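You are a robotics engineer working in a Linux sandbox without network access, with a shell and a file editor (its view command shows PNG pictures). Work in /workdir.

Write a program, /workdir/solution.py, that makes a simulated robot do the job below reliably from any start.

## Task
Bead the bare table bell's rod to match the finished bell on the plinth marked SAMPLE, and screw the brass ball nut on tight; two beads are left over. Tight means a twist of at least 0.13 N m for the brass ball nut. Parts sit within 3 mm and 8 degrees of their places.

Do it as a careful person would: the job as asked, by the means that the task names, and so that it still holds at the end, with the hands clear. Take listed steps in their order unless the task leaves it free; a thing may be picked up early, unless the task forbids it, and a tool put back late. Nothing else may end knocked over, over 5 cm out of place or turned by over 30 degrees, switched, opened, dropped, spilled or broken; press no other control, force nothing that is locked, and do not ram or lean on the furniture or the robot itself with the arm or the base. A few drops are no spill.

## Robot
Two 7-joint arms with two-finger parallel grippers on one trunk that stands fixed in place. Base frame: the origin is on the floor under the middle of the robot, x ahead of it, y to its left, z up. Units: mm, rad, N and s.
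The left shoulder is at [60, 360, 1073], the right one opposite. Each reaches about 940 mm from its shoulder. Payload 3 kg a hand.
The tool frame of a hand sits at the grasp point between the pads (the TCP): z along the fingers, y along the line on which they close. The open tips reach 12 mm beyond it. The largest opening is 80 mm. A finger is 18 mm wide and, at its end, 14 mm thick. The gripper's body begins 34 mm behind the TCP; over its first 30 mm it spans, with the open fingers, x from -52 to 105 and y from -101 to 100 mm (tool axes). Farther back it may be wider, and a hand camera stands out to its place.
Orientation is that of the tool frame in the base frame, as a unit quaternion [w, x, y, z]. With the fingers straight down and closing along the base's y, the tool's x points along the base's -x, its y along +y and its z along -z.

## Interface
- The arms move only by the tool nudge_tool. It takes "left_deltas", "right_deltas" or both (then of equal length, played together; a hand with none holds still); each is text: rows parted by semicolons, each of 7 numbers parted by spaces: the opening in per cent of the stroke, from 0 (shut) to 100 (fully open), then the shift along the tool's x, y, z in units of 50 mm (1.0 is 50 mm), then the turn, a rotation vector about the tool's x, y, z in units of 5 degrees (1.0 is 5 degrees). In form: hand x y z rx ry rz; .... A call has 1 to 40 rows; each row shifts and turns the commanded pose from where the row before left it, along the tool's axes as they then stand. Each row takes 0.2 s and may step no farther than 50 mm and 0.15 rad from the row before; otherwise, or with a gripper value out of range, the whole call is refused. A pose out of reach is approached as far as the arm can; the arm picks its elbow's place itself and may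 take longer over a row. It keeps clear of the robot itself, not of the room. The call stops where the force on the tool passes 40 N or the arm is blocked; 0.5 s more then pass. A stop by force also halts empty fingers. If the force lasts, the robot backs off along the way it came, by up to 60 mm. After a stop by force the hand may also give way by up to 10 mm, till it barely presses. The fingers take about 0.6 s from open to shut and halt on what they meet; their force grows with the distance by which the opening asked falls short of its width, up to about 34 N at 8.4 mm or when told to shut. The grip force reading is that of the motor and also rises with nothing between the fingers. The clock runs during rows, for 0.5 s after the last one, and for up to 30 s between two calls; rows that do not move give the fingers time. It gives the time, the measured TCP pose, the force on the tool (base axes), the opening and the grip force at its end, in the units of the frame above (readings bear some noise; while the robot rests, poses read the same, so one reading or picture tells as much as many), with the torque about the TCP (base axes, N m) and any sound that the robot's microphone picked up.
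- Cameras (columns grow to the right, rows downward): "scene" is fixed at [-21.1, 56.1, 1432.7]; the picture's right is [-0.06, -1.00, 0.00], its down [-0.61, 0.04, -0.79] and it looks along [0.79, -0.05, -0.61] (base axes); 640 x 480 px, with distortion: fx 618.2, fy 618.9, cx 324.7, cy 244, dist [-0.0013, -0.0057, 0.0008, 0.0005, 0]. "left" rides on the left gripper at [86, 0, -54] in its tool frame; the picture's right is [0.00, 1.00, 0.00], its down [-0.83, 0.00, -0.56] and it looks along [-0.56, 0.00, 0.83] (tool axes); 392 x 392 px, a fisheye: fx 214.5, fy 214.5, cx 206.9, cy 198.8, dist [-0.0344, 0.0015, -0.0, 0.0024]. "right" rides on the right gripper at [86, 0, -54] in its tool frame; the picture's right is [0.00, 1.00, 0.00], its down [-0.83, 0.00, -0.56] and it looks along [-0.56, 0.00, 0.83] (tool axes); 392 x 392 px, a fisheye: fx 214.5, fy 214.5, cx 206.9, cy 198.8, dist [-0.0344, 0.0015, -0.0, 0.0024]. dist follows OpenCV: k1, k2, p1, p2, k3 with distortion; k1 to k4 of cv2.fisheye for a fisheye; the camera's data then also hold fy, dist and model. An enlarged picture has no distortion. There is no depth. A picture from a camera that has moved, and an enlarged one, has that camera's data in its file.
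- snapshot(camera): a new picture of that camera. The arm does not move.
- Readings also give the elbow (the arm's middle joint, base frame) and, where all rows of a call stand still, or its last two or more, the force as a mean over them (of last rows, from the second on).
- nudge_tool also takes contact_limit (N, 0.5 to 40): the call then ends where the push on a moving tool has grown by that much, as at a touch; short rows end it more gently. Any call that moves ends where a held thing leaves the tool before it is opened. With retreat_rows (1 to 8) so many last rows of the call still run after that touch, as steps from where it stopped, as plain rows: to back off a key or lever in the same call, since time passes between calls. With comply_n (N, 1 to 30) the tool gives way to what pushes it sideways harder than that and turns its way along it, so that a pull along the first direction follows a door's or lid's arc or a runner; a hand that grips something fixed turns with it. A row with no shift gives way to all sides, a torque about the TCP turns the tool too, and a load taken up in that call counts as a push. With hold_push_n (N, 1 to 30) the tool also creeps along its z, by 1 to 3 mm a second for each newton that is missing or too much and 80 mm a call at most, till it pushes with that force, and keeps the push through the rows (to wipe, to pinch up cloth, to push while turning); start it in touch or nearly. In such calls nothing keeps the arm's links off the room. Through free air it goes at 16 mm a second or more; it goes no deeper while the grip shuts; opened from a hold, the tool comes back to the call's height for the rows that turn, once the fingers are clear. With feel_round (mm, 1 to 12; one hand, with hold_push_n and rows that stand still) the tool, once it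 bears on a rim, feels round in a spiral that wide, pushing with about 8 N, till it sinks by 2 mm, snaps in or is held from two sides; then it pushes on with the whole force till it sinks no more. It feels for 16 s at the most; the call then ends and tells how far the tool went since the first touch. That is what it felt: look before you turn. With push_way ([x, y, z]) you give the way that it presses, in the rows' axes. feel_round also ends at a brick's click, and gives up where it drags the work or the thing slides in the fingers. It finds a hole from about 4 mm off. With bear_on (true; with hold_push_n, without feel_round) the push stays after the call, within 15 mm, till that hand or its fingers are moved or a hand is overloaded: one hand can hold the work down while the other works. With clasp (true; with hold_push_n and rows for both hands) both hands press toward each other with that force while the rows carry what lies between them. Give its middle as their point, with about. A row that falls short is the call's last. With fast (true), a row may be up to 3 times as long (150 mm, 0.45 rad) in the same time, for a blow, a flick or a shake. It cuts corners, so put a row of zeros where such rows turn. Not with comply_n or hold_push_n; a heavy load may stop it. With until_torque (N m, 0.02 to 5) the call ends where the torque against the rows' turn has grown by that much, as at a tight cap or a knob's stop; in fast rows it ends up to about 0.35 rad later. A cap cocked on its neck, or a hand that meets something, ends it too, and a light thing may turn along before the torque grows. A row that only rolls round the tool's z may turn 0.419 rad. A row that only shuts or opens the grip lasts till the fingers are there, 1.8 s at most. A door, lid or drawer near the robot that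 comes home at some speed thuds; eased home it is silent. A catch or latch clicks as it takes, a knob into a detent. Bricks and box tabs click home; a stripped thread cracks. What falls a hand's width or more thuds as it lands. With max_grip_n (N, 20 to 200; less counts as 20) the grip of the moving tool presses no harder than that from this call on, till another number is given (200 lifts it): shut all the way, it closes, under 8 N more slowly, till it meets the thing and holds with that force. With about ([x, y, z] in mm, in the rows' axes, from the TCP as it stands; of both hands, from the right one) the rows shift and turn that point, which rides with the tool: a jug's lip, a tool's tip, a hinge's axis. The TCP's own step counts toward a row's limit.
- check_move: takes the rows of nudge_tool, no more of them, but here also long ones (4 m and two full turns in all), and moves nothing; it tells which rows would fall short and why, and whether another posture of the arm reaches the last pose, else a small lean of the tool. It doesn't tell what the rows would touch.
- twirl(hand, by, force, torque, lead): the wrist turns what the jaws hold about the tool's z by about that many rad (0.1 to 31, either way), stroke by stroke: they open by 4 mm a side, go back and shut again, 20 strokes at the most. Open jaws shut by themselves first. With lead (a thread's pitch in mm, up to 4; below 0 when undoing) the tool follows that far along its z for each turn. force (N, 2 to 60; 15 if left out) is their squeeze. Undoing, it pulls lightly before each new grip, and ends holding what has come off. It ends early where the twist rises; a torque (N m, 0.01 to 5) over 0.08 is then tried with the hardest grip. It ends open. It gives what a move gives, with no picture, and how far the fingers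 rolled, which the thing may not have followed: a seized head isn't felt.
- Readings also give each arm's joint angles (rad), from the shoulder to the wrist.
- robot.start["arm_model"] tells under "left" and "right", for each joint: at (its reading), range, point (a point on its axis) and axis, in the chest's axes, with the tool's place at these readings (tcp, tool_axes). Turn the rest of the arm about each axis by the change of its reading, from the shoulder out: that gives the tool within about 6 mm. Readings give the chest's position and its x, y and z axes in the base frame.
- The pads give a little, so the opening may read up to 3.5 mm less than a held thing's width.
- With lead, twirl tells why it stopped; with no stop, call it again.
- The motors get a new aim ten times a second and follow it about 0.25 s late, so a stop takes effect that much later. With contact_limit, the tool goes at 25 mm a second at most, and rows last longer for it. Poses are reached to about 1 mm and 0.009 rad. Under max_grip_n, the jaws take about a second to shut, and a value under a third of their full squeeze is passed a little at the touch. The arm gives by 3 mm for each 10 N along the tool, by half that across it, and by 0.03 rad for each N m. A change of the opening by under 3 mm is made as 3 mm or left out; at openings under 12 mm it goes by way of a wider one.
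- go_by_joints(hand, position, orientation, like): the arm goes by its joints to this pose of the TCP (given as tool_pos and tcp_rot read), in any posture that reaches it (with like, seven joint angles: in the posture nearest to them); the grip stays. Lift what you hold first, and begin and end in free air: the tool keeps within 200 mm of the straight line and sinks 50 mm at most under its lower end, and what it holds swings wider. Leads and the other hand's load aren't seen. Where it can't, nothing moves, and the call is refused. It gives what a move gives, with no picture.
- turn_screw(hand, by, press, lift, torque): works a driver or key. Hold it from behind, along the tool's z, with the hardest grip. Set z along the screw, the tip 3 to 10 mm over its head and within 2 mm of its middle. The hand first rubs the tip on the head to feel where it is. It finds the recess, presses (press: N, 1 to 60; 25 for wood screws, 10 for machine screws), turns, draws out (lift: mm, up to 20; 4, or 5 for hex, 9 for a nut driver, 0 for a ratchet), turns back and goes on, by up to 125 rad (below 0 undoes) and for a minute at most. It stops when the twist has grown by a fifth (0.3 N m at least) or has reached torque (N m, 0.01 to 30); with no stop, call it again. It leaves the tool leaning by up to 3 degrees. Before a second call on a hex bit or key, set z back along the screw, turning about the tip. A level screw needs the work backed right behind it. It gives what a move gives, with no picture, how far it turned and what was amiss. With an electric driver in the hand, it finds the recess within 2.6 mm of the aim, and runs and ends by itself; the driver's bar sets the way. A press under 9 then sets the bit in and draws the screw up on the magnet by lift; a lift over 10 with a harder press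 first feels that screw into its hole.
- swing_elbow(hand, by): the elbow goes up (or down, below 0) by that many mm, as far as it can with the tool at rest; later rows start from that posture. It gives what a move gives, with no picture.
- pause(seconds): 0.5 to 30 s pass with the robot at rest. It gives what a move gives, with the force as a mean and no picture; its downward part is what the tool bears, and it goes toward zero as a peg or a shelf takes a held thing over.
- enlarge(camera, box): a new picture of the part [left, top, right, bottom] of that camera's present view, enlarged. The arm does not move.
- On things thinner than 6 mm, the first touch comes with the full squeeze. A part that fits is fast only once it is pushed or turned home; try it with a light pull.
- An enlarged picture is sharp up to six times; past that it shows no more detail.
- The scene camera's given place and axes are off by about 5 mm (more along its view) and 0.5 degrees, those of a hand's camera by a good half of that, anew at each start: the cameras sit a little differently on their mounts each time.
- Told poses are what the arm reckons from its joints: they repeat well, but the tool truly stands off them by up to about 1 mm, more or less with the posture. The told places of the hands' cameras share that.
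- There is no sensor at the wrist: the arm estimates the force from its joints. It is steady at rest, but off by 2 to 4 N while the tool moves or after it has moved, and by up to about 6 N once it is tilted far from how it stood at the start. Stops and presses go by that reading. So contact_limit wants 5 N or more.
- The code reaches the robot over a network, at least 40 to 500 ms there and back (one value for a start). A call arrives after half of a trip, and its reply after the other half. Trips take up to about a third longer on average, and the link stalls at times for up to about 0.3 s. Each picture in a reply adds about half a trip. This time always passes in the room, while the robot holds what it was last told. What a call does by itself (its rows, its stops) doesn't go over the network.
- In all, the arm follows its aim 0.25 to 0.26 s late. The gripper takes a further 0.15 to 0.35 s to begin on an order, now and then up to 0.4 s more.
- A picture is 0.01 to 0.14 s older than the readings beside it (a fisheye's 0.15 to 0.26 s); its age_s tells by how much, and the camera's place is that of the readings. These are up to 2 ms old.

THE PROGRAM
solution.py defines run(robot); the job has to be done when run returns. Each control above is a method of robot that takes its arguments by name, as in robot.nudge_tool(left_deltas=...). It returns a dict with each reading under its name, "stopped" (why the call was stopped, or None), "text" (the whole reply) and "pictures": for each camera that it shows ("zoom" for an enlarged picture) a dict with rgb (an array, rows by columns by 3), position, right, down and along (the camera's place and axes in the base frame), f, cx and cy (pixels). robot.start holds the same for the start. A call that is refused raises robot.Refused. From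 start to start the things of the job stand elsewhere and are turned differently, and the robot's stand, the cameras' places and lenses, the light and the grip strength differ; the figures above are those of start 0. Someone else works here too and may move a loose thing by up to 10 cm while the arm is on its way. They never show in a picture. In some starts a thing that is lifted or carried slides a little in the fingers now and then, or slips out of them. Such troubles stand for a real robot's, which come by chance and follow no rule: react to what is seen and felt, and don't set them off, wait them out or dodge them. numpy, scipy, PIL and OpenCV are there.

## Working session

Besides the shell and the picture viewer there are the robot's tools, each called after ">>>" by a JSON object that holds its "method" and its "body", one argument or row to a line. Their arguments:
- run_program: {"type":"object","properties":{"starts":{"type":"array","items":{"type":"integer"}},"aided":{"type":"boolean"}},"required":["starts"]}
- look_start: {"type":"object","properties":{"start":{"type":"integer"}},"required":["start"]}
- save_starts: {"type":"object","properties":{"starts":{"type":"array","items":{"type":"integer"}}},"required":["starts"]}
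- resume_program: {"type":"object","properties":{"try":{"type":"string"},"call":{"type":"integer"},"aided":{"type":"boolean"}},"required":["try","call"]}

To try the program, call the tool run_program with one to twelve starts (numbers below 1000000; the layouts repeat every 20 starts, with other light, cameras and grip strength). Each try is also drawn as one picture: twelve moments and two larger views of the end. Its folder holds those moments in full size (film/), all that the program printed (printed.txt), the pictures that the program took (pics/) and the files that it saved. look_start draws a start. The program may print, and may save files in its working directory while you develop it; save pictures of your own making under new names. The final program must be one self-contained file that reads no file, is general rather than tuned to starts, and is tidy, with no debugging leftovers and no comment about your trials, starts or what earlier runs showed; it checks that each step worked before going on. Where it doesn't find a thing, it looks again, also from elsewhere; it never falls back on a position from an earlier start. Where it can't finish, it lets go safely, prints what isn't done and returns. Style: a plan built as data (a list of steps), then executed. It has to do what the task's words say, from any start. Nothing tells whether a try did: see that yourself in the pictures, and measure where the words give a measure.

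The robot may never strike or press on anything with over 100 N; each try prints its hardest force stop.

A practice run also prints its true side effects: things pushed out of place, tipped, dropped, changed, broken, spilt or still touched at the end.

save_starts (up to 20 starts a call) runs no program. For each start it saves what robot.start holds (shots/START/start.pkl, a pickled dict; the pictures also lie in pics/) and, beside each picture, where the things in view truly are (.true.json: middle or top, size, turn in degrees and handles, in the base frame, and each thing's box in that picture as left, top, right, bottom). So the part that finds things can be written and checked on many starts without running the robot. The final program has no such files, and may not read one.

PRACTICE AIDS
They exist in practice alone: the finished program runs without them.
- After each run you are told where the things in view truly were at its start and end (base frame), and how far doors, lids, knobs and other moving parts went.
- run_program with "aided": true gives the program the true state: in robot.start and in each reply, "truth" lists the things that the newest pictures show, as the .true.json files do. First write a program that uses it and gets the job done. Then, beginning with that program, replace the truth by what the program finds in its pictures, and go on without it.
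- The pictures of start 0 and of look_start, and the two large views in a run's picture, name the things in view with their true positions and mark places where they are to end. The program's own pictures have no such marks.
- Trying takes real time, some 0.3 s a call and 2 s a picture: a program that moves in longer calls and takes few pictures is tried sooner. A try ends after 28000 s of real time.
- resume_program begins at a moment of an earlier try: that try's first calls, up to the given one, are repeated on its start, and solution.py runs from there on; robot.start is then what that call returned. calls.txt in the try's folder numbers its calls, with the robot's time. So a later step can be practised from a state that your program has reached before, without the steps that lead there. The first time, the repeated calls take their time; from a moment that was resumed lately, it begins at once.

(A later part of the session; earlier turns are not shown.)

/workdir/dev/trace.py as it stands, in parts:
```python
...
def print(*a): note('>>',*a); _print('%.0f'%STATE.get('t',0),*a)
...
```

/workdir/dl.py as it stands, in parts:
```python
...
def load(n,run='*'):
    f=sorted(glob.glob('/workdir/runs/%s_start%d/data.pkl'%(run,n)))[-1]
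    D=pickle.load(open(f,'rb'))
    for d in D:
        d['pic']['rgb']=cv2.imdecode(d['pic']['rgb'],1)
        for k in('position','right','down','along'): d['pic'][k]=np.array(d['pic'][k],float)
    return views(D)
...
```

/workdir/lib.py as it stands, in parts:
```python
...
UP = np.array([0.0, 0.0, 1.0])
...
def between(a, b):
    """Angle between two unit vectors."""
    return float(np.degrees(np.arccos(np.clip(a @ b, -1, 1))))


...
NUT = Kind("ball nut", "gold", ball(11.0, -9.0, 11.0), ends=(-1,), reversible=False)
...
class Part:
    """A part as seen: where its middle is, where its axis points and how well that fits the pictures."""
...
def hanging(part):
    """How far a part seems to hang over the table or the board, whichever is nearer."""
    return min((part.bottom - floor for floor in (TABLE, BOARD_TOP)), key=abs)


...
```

>>> {"method": "run_program", "body": {
  "starts": [100,105]
}}

```text
start 100: the program ran to its end; ended at 1191 s after 736 calls; force stops 0; side effects: none; picture: runs/039_start100/film.png
truly, at the start (base frame, mm): bare table bell middle [611.0, -156.0, 835.0], turned -92.0 degrees; brass collar middle [630.0, 15.0, 773.0], turned 30.0 degrees; large red bead middle [717.0, 90.0, 779.0], turned 21.0 degrees; white disc bead middle [525.0, 36.0, 765.0], turned -93.0 degrees; teal faceted bead middle [683.0, 36.0, 778.0], turned 32.0 degrees; white disc bead middle [716.0, -9.0, 773.0], turned -52.0 degrees; small yellow bead middle [513.0, -56.0, 767.0], turned -92.0 degrees; brass ball nut middle [533.0, -99.0, 770.0], turned 69.0 degrees; finished sample bell middle [599.0, -291.0, 868.0], turned -74.0 degrees; purple faceted bead middle [635.0, 69.0, 778.0], turned -90.0 degrees; sample plinth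 middle [599.0, -291.0, 773.0], turned -74.0 degrees; green bead board middle [635.0, 15.0, 764.0], turned -90.0 degrees; small blue bead middle [580.0, -39.0, 775.0], turned -90.0 degrees; kitchen scale tare button middle [794.0, 25.0, 779.0], slid to -0.0 (shut 0.0, open 2.0); kitchen scale middle [880.0, 80.0, 769.0], turned -90.0 degrees
truly, at the end (base frame, mm): bare table bell middle [612.0, -155.0, 835.0], turned -109.0 degrees; brass collar middle [612.0, -154.0, 821.0], turned 105.0 degrees; large red bead middle [611.0, -155.0, 837.0], turned 8.0 degrees; white disc bead middle [611.0, -155.0, 883.0], turned -27.0 degrees; teal faceted bead middle [611.0, -155.0, 868.0], turned 107.0 degrees; white disc bead middle [611.0, -155.0, 853.0], turned 31.0 degrees; small yellow bead middle [611.0, -155.0, 895.0], turned -20.0 degrees; brass ball nut middle [612.0, -155.0, 913.0], turned -95.0 degrees; finished sample bell middle [599.0, -291.0, 868.0], turned -74.0 degrees; sample plinth middle [599.0, -291.0, 773.0], turned -74.0 degrees
truly, parts that move: kitchen scale tare button slides from 0 (shut) to 2 (open) mm: -0 at the start, -0 to -0 on the way, -0 at the end
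The sample has, from the bottom: brass collar, red bead, white disc, teal bead, white disc, yellow bead
The bell is beaded like the sample and its nut is tight.

start 105: the program ran to its end; ended at 1499 s after 1033 calls; force stops 0; side effects: none; picture: runs/039_start105/film.png
truly, at the start (base frame, mm): bare table bell middle [675.0, -148.0, 835.0], turned 3.0 degrees; brass collar middle [665.0, 29.0, 773.0], turned -102.0 degrees; large red bead middle [691.0, 133.0, 771.0], turned -160.0 degrees; white disc bead middle [581.0, 153.0, 765.0], turned 10.0 degrees; teal faceted bead middle [742.0, 2.0, 770.0], turned -135.0 degrees; white disc bead middle [679.0, -59.0, 773.0], turned -90.0 degrees; small yellow bead middle [523.0, 21.0, 769.0], turned 146.0 degrees; brass ball nut middle [639.0, 123.0, 770.0], turned 70.0 degrees; finished sample bell middle [606.0, -296.0, 868.0], turned -102.0 degrees; sample plinth middle [606.0, -296.0, 773.0], turned -102.0 degrees; purple faceted bead middle [625.0, 49.0, 778.0], turned -90.0 degrees; small blue bead middle [571.0, -59.0, 775.0], turned -90.0 degrees; green bead board middle [625.0, -5.0, 764.0], turned -90.0 degrees; trinket dish middle [805.0, -195.0, 772.0], turned -90.0 degrees
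truly, at the end (base frame, mm): bare table bell middle [674.0, -146.0, 835.0], turned -12.0 degrees; brass collar middle [675.0, -147.0, 821.0], turned 125.0 degrees; large red bead middle [675.0, -146.0, 837.0], turned -175.0 degrees; white disc bead middle [675.0, -146.0, 883.0], turned 72.0 degrees; teal faceted bead middle [675.0, -146.0, 868.0], turned -42.0 degrees; white disc bead middle [675.0, -146.0, 853.0], turned -84.0 degrees; small yellow bead middle [675.0, -146.0, 895.0], turned 145.0 degrees; brass ball nut middle [674.0, -146.0, 913.0], turned -91.0 degrees; finished sample bell middle [606.0, -296.0, 868.0], turned -102.0 degrees; sample plinth middle [606.0, -296.0, 773.0], turned -102.0 degrees
truly, parts that move: kitchen scale tare button slides from 0 (shut) to 2 (open) mm: -0 at the start, -0 to -0 on the way, -0 at the end
The sample has, from the bottom: brass collar, red bead, white disc, teal bead, white disc, yellow bead
thread bead 4: the teal bead is no longer where it was
The bell is beaded like the sample and its nut is tight.
```

```bash
cd /workdir && cp solution.py solution_v039.py && cp -r src src_v039 && N=10 python3 t_f3.py nut && cat mk_looks.py dl.py
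```

```text
nut standing 120 wrong 1 margin pct [-0.01  0.07  0.12  0.13] kind margin [0.11 0.19 0.33] dz -1.8 sd 0.5 xy 0.8
   028_21#24r     tilt  0 m-0.01 stand e0.70 h0.00 hang0.7 | bad lean29 e0.73 h0.00 hang-1.2
   028_23#36l     tilt  0 m0.01 stand e0.73 h0.00 hang-2.0 | bad lean129 e0.73 h0.09 hang-4.0
   028_23#122l    tilt  0 m0.05 stand e0.75 h0.00 hang-1.0 | bad lean124 e0.75 h0.11 hang-2.9
   028_25#185r    tilt  0 m0.05 stand e0.90 h0.00 hang-3.0 | bad lean17 e0.91 h0.00 hang-4.5
   037_63#148l    tilt  0 m0.05 stand e0.77 h0.00 hang-0.2 | bad lean128 e0.76 h0.09 hang-2.2
   028_23#56l     tilt  0 m0.06 stand e0.75 h0.00 hang-1.5 | bad lean85 e0.82 h0.00 hang-3.5
   024_6#24r      tilt  0 m0.06 stand e0.84 h0.00 hang0.3 | bad lean24 e0.86 h0.00 hang-1.5
   034_76#694r    tilt  0 m0.06 stand e0.81 h0.00 hang0.3 | bad lean61 e0.84 h0.00 hang-1.8
   031_43#168l    tilt  0 m0.06 stand e0.75 h0.00 hang-0.2 | bad lean131 e0.76 h0.08 hang-2.2
   037_63#155l    tilt  0 m0.06 stand e0.76 h0.00 hang-0.2 | bad lean129 e0.76 h0.08 hang-2.1
nut tilted 52 wrong 1 margin pct [-0.05  0.03  0.04  0.11] kind margin [0.28 0.3  0.35] dz 0.0 sd 0.6 xy 1.3
   032_69#103r    tilt 94 m-0.05 stand e0.78 h0.00 hang2.5 | bad lean115 e0.82 h0.05 hang0.6
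   033_41#148r    tilt 42 m0.00 stand e0.85 h0.00 hang1.6 | bad lean12 e0.86 h0.00 hang0.5
   031_41#213r    tilt 69 m0.03 stand e0.77 h0.00 hang1.2 | bad lean41 e0.79 h0.00 hang-0.7
   033_41#85r     tilt 81 m0.03 stand e0.82 h0.00 hang1.0 | bad lean54 e0.83 h0.00 hang-0.9
   031_41#195r    tilt 68 m0.03 stand e0.78 h0.00 hang1.0 | bad lean0 e0.78 h0.00 hang1.0
   032_69#259r    tilt 81 m0.03 stand e0.78 h0.00 hang1.5 | bad lean59 e0.81 h0.00 hang-0.6
   034_76#679r    tilt 81 m0.03 stand e0.80 h0.00 hang2.0 | bad lean9 e0.81 h0.00 hang1.2
   033_41#32r     tilt 69 m0.03 stand e0.83 h0.00 hang1.2 | bad lean10 e0.84 h0.00 hang0.2
   031_41#207r    tilt 69 m0.03 stand e0.77 h0.00 hang1.7 | bad lean4 e0.78 h0.00 hang1.3
   033_41#215r    tilt 81 m0.03 stand e0.83 h0.00 hang1.4 | bad lean28 e0.84 h0.00 hang-0.5
"""all close looks at collar and nut with truth -> looks2.pkl"""
from dl import *
from lib import *
import os
S=[]
for f in sorted(glob.glob('runs/0*_start*/data.pkl')):
    run=f.split('/')[1][:3]; st=int(f.split('start')[1].split('/')[0])
    if int(run)<24: continue
    try: D=load(st,run)
    except Exception as e: print(f,e); continue
    i=0
    while i+5<len(D):
        if all(D[i+k]['tag']=='look_at' for k in range(6)):
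            vs=[D[i+k]['v'] for k in(0,2,4)]; T=[t for k in(0,2,4) for t in D[i+k]['truth'] or [] if t['name'] in KN and t['centre'][2]<800]
            T=[t for t in T if all(v.shows(np.array(t['centre'],float),110) for v in vs)]
            if T and len({t['name'] for t in T})==1 and np.ptp([t['centre'] for t in T],axis=0).max()<2:
                for v in vs: v.__dict__.pop('smooth',None)
                S.append(dict(run='%s_%d#%d'%(run,st,i),hand=D[i]['hand'],t=T[0],views=vs))
            i+=6
        else: i+=1
pickle.dump(S,open('looks2.pkl','wb'))
import collections; print(collections.Counter((s['t']['name'],s['t']['tilt']>8) for s in S))
import pickle,cv2,numpy as np,glob
def load(n,run='*'):
    f=sorted(glob.glob('/workdir/runs/%s_start%d/data.pkl'%(run,n)))[-1]
    D=pickle.load(open(f,'rb'))
    for d in D:
        d['pic']['rgb']=cv2.imdecode(d['pic']['rgb'],1)
        for k in('position','right','down','along'): d['pic'][k]=np.array(d['pic'][k],float)
    return views(D)
import lib
class FH:
    def __init__(s): s.mount=np.zeros(6); s.casts=[]
def views(D):
    H={'left':FH(),'right':FH()}
    for d in D:
        if 'mount' in d: H[d['hand']].mount=d['mount']
        if d['tag']!='full': d['v']=lib.View(d['pic'],H[d['hand']])
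    return D
def V(d): return d['v']
KN={'brass collar':lib.COLLAR,'large red bead':lib.RED,'white disc bead':lib.WHITE,'teal faceted bead':lib.TEAL,'purple faceted bead':lib.PURPLE,'small yellow bead':lib.YELLOW,'small blue bead':lib.BLUE,'brass ball nut':lib.NUT}
def draw(v,parts,text='',crop=None,size=300):
    im=cv2.resize(v.rgb[...,::-1],None,fx=3,fy=3,interpolation=cv2.INTER_CUBIC)
    for p in parts:
        L=[p.outline(v)]
        e=p.open_end(v)
        if e: L.append(e[0])
        for l in L:
            for u in v.pixels(l): cv2.circle(im,(int(u[0]*3+1),int(u[1]*3+1)),1,(255,0,255),-1)
    if crop:
        u=v.pixels(parts[0].centre)*3; r=int(3*crop*v.f/np.linalg.norm(parts[0].centre-v.place))
        im=cv2.getRectSubPix(im,(2*r,2*r),(float(u[0]),float(u[1])))
    im=cv2.resize(im,(size,size),interpolation=cv2.INTER_AREA)
    for i,t in enumerate(text.split('\n')): cv2.putText(im,t,(2,12+13*i),0,0.42,(0,0,0),3); cv2.putText(im,t,(2,12+13*i),0,0.42,(255,255,255),1)
    return im
```

View /workdir/runs/039_start105/film.png

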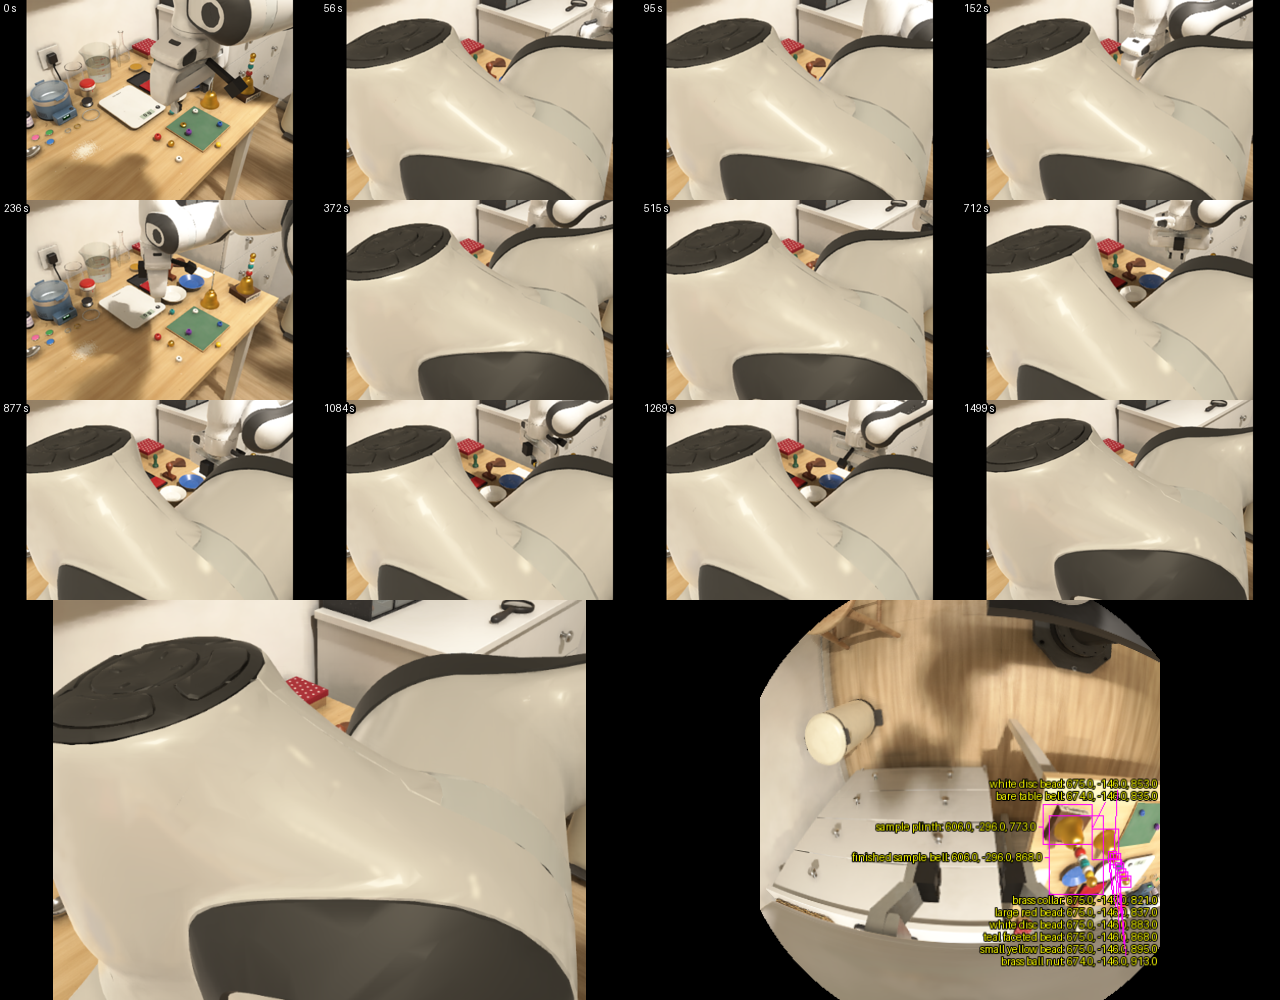

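```bash
cd /workdir && cat > t_nh.py <<'EOF'
import pickle,sys
from lib import *
np.set_printoptions(precision=2,suppress=True,linewidth=170)
R=pickle.load(open('fits_nut.pkl','rb'))
for r in sorted(R,key=lambda r:r['tilt']):
    P=[Part(NUT,*x) for x in r['res']['ball nut']]
    b=max(P[1:],key=lambda p:p.hole)
    if r['tilt']>8 or b.hole>0.02:
        print('%-14s tilt%4d'%(r['run'],r['tilt']),'stand e%.2f hang%5.1f'%(P[0].edge,hanging(P[0])),'| best-hole lean%4.0f e%.2f h%.2f hang%5.1f'%(between(b.axis,UP),b.edge,b.hole,hanging(b)), 'true z %.1f'%r['g'][2])
EOF
python3 t_nh.py; ls runs/038_start63 runs/039_start100; cat dev/trace.py; cat runs/038_start63/printed.txt | head -80
```

```text
028_23#36l     tilt   0 stand e0.73 hang -2.0 | best-hole lean 129 e0.73 h0.09 hang -4.0 true z 770.0
028_23#56l     tilt   0 stand e0.75 hang -1.5 | best-hole lean 130 e0.74 h0.08 hang -3.4 true z 770.0
028_23#76l     tilt   0 stand e0.75 hang -1.2 | best-hole lean 129 e0.74 h0.09 hang -3.1 true z 770.0
028_23#102l    tilt   0 stand e0.75 hang -1.3 | best-hole lean 129 e0.74 h0.09 hang -3.3 true z 770.0
028_23#122l    tilt   0 stand e0.75 hang -1.0 | best-hole lean 124 e0.75 h0.11 hang -2.9 true z 770.0
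028_23#142l    tilt   0 stand e0.76 hang -1.0 | best-hole lean 130 e0.73 h0.10 hang -2.9 true z 770.0
028_23#162l    tilt   0 stand e0.75 hang -1.1 | best-hole lean 126 e0.73 h0.09 hang -3.0 true z 770.0
028_23#182l    tilt   0 stand e0.75 hang -1.4 | best-hole lean 128 e0.73 h0.06 hang -3.3 true z 770.0
031_43#168l    tilt   0 stand e0.75 hang -0.2 | best-hole lean 131 e0.76 h0.08 hang -2.2 true z 770.0
031_43#175l    tilt   0 stand e0.82 hang -0.6 | best-hole lean 127 e0.81 h0.03 hang -2.5 true z 770.0
037_63#141l    tilt   0 stand e0.76 hang -0.2 | best-hole lean 131 e0.75 h0.08 hang -2.1 true z 770.0
037_63#148l    tilt   0 stand e0.77 hang -0.2 | best-hole lean 128 e0.76 h0.09 hang -2.2 true z 770.0
037_63#155l    tilt   0 stand e0.76 hang -0.2 | best-hole lean 129 e0.76 h0.08 hang -2.1 true z 770.0
037_63#162l    tilt   0 stand e0.77 hang -0.3 | best-hole lean 125 e0.77 h0.08 hang -2.2 true z 770.0
037_72#24r     tilt   0 stand e0.82 hang -0.5 | best-hole lean 117 e0.85 h0.02 hang -2.3 true z 770.0
033_41#148r    tilt  42 stand e0.85 hang  1.6 | best-hole lean  49 e0.86 h0.00 hang -0.4 true z 780.0
031_41#195r    tilt  68 stand e0.78 hang  1.0 | best-hole lean  53 e0.77 h0.00 hang -1.0 true z 771.0
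033_41#18r     tilt  68 stand e0.79 hang  1.1 | best-hole lean  66 e0.81 h0.00 hang -0.8 true z 771.0
031_41#201r    tilt  69 stand e0.77 hang  1.6 | best-hole lean  60 e0.78 h0.00 hang -0.4 true z 771.0
031_41#207r    tilt  69 stand e0.77 hang  1.7 | best-hole lean  37 e0.76 h0.00 hang -0.3 true z 771.0
031_41#213r    tilt  69 stand e0.77 hang  1.2 | best-hole lean  41 e0.79 h0.00 hang -0.7 true z 771.0
031_41#219r    tilt  69 stand e0.77 hang  1.6 | best-hole lean  36 e0.77 h0.00 hang -0.4 true z 771.0
033_41#32r     tilt  69 stand e0.83 hang  1.2 | best-hole lean   4 e0.83 h0.00 hang  0.8 true z 771.0
033_41#44r     tilt  69 stand e0.81 hang  0.9 | best-hole lean  62 e0.83 h0.00 hang -1.1 true z 779.0
032_64#110r    tilt  81 stand e0.79 hang  1.9 | best-hole lean  57 e0.81 h0.00 hang -0.1 true z 779.0
032_67#118r    tilt  81 stand e0.81 hang  2.0 | best-hole lean  59 e0.81 h0.00 hang -0.0 true z 779.0
032_67#159r    tilt  81 stand e0.78 hang  2.2 | best-hole lean  56 e0.78 h0.00 hang  0.3 true z 779.0
032_69#171r    tilt  81 stand e0.81 hang  2.3 | best-hole lean  47 e0.81 h0.00 hang  0.3 true z 779.0
032_69#199r    tilt  81 stand e0.81 hang  2.0 | best-hole lean   1 e0.80 h0.00 hang  1.9 true z 779.0
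032_69#259r    tilt  81 stand e0.78 hang  1.5 | best-hole lean  59 e0.81 h0.00 hang -0.6 true z 779.0
033_41#85r     tilt  81 stand e0.82 hang  1.0 | best-hole lean  54 e0.83 h0.00 hang -0.9 true z 779.0
033_41#126r    tilt  81 stand e0.82 hang  1.5 | best-hole lean  15 e0.82 h0.00 hang  0.1 true z 779.0
033_41#215r    tilt  81 stand e0.83 hang  1.4 | best-hole lean  28 e0.84 h0.00 hang -0.5 true z 779.0
033_41#253r    tilt  81 stand e0.78 hang  1.2 | best-hole lean  16 e0.78 h0.00 hang -0.2 true z 779.0
034_70#329r    tilt  81 stand e0.80 hang  2.2 | best-hole lean  71 e0.85 h0.00 hang  0.2 true z 779.0
034_70#367r    tilt  81 stand e0.81 hang  1.8 | best-hole lean  69 e0.84 h0.00 hang -0.1 true z 779.0
034_75#455r    tilt  81 stand e0.81 hang  1.7 | best-hole lean  12 e0.81 h0.00 hang  0.6 true z 779.0
034_76#679r    tilt  81 stand e0.80 hang  2.0 | best-hole lean   9 e0.81 h0.00 hang  1.2 true z 779.0
032_67#83r     tilt  85 stand e0.82 hang  1.8 | best-hole lean  65 e0.84 h0.00 hang -0.1 true z 779.0
032_69#103r    tilt  94 stand e0.78 hang  2.5 | best-hole lean 115 e0.82 h0.05 hang  0.6 true z 779.0
034_76#575r    tilt 108 stand e0.77 hang  1.2 | best-hole lean 107 e0.84 h0.06 hang -0.7 true z 771.0
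034_75#440r    tilt 120 stand e0.83 hang  1.6 | best-hole lean 119 e0.85 h0.14 hang -0.4 true z 778.0
032_69#147r    tilt 134 stand e0.79 hang  2.0 | best-hole lean 138 e0.79 h0.20 hang  0.0 true z 778.0
034_70#314r    tilt 134 stand e0.83 hang  1.9 | best-hole lean 132 e0.84 h0.25 hang -0.1 true z 778.0
034_76#634r    tilt 134 stand e0.78 hang  1.6 | best-hole lean 142 e0.79 h0.20 hang -0.4 true z 778.0
032_64#98r     tilt 147 stand e0.85 hang  1.6 | best-hole lean 147 e0.86 h0.27 hang -0.4 true z 778.0
032_69#91r     tilt 147 stand e0.87 hang  2.0 | best-hole lean 147 e0.88 h0.26 hang -0.0 true z 770.0
032_69#159r    tilt 147 stand e0.82 hang  2.1 | best-hole lean 157 e0.82 h0.20 hang  0.1 true z 778.0
033_41#73r     tilt 147 stand e0.85 hang  1.3 | best-hole lean 149 e0.85 h0.25 hang -0.7 true z 778.0
033_41#114r    tilt 147 stand e0.83 hang  2.0 | best-hole lean 147 e0.83 h0.26 hang  0.1 true z 778.0
033_41#179r    tilt 147 stand e0.86 hang  1.1 | best-hole lean 144 e0.85 h0.23 hang -0.9 true z 778.0
033_41#241r    tilt 147 stand e0.84 hang  1.4 | best-hole lean 154 e0.84 h0.19 hang -0.7 true z 778.0
034_70#299r    tilt 147 stand e0.88 hang  1.1 | best-hole lean 145 e0.87 h0.22 hang -1.0 true z 770.0
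034_76#619r    tilt 147 stand e0.78 hang  1.6 | best-hole lean 147 e0.76 h0.26 hang -0.4 true z 778.0
032_67#71r     tilt 160 stand e0.83 hang  1.2 | best-hole lean 162 e0.81 h0.11 hang -0.8 true z 778.0
034_75#308r    tilt 160 stand e0.85 hang  1.3 | best-hole lean 160 e0.86 h0.24 hang -0.8 true z 778.0
034_75#323r    tilt 160 stand e0.89 hang  0.9 | best-hole lean 162 e0.88 h0.17 hang -1.1 true z 778.0
034_75#365r    tilt 160 stand e0.87 hang  1.6 | best-hole lean 163 e0.86 h0.15 hang -0.4 true z 778.0
034_75#395r    tilt 160 stand e0.87 hang  1.0 | best-hole lean 162 e0.87 h0.15 hang -0.9 true z 778.0
034_75#425r    tilt 160 stand e0.87 hang  1.8 | best-hole lean 162 e0.86 h0.25 hang -0.2 true z 778.0
034_77#278r    tilt 160 stand e0.82 hang  1.3 | best-hole lean 163 e0.83 h0.26 hang -0.7 true z 778.0
034_77#309r    tilt 160 stand e0.85 hang  1.4 | best-hole lean 163 e0.85 h0.25 hang -0.7 true z 778.0
034_77#334r    tilt 160 stand e0.87 hang  1.3 | best-hole lean 163 e0.88 h0.27 hang -0.8 true z 778.0
032_64#74r     tilt 173 stand e0.86 hang  2.0 | best-hole lean 173 e0.85 h0.25 hang -0.1 true z 778.0
032_64#86r     tilt 173 stand e0.88 hang  2.0 | best-hole lean 172 e0.86 h0.23 hang -0.0 true z 778.0
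032_64#62r     tilt 180 stand e0.85 hang  1.5 | best-hole lean 179 e0.84 h0.22 hang -0.6 true z 770.0
034_75#293r    tilt 180 stand e0.86 hang  0.9 | best-hole lean 177 e0.86 h0.22 hang -1.1 true z 770.0
runs/038_start63:
calls.txt
data.pkl
film
film.png
log.txt
pics
printed.txt
solution.py

runs/039_start100:
calls.txt
film
film.png
pics
printed.txt
solution.py
import pickle,time,sys,traceback
np.set_printoptions(precision=2,suppress=True,linewidth=200)
DATA=[]; LOG=[]; STATE={}
def note(*a):
    s=' '.join(str(x) for x in a); LOG.append('%6.1f #%d %s'%(STATE.get('t',0),len(DATA),s))
class Spy:
    def __init__(s,robot): s._r=robot
    def __getattr__(s,k):
        a=getattr(s._r,k)
        if not callable(a) or k in('Refused','check_move'): return a
        def f(**kw):
            z=a(**kw)
            if k=='enlarge':
                p=dict(z['pictures']['zoom']); p['rgb']=cv2.imencode('.png',p['rgb'])[1]; h=kw['camera']
                fr=sys._getframe(1); names=[]
                while fr: names.append(fr.f_code.co_name); fr=fr.f_back
                tag=[n for n in names if n not in('enlarge','picture','<listcomp>','w','views_from')][0]
                DATA.append(dict(tag=tag,hand=h,pic=p,truth=z.get('truth'),mount=getattr(STATE['job'],h).mount.copy()))
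            else:
                STATE['t']=z.get('t',0)
                if k=='twirl': note('twirl',z['stopped'],z['right_tool_pos'],z['right_width'],z['right_wrist_torque'],z['right_force'],[l for l in z['text'].split('\n') if 'roll' in l][:1])
                elif z.get('stopped'): note('STOP',k,z['stopped'],z.get('right_tool_pos'),z.get('left_tool_pos'),z.get('right_force'),z.get('left_force'))
                hp=[l for l in z['text'].split('\n') if 'hardest press' in l]
                if hp and hp!=STATE.get('hp'): STATE['hp']=hp; note('PRESS',hp)
                if k=='go_by_joints': note('joints',kw['hand'],STATE.get('q'+kw['hand']),'->',z[kw['hand']+'_joint angles'],z[kw['hand']+'_tool_pos'])
                for h in('left','right'): STATE['q'+h]=z.get(h+'_joint angles')
                snd=[l for l in z['text'].split('\n') if 'sound' in l.lower() or 'heard' in l.lower()]
                if snd: note('SOUND',snd)
            return z
        return f
def fmt(x):
    if isinstance(x,Part): return '%s c%s a%s lean%.0f e%.2f h%.2f'%(x.kind.name,x.centre,x.axis,between(x.axis,np.sign(x.axis[2])*UP),getattr(x,'edge',-1),getattr(x,'hole',-1))
    if isinstance(x,Kind): return x.name
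    if isinstance(x,Sighting): return '%s%s%.2f'%(x.kinds[0].colour,x.place.round(),x.score)
    if isinstance(x,Pose): return 'P(%s y%.0f t%.0f)'%(x.pos,x.yaw,x.tilt)
    if isinstance(x,(list,tuple)): return '['+', '.join(fmt(y) for y in x if not isinstance(y,View))+']'
    if isinstance(x,(float,np.floating)): return '%.2f'%x
    if isinstance(x,Hand): return x.side
    if isinstance(x,(Ground,View)): return ''
    return str(x)
def traced(fn,name,when=None):
    def w(*a,**k):
        caller=sys._getframe(1).f_code.co_name; t0=time.time()
        r=fn(*a,**k)
        if when is None or caller in when: note(name,'<'+caller,fmt(r) if name!='camera_mount' or r is None else np.r_[r[:3],np.degrees(r[3:])],'(%.1fs)'%(time.time()-t0) if time.time()-t0>1.5 else '')
        return r
    return w
G=globals()
for n,when in dict(camera_shift=None,camera_mount=None,find_bells=None,sight_parts=None,read_beads=None,find_rod=None,in_fingers=None,first_in_reach=None,free_arc=None,
                   fit=('look_at',),refine=('pick','on_rod','find_rod'),bell_scores=('thread',),bell_peaks=('watch_bell',)).items(): G[n]=traced(G[n],n,when)
for n in ('offer',): setattr(Job,n,traced(getattr(Job,n),n))
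_init=Job.__init__
def init(self,robot): _init(self,robot); STATE['job']=self
Job.__init__=init
_grip=Hand.grip
def grip(self,o):
    _grip(self,o)
    if o==0: note('shut',self.side,self.width,self.read('finger_force'),self.pos)
Hand.grip=grip
_print=print
def print(*a): note('>>',*a); _print('%.0f'%STATE.get('t',0),*a)
_carry=carry_out
def carry_out(job,step,errors): note('==',step.name); return _carry(job,step,errors)
_run=run
def run(robot):
    try: _run(Spy(robot))
    except Exception: note(traceback.format_exc()); _print(traceback.format_exc()[-600:])
    finally:
        pickle.dump(DATA,open('data.pkl','wb')); open('log.txt','w').write('\n'.join(LOG)+'\n')
1018 place the left camera: the left camera does not show the pads
1131 The sample has, from the bottom: brass collar, red bead, white disc, teal bead, white disc, yellow bead
1844 start the nut: the ball nut will not stand up
2430 The bell is beaded and its nut is tight.
```

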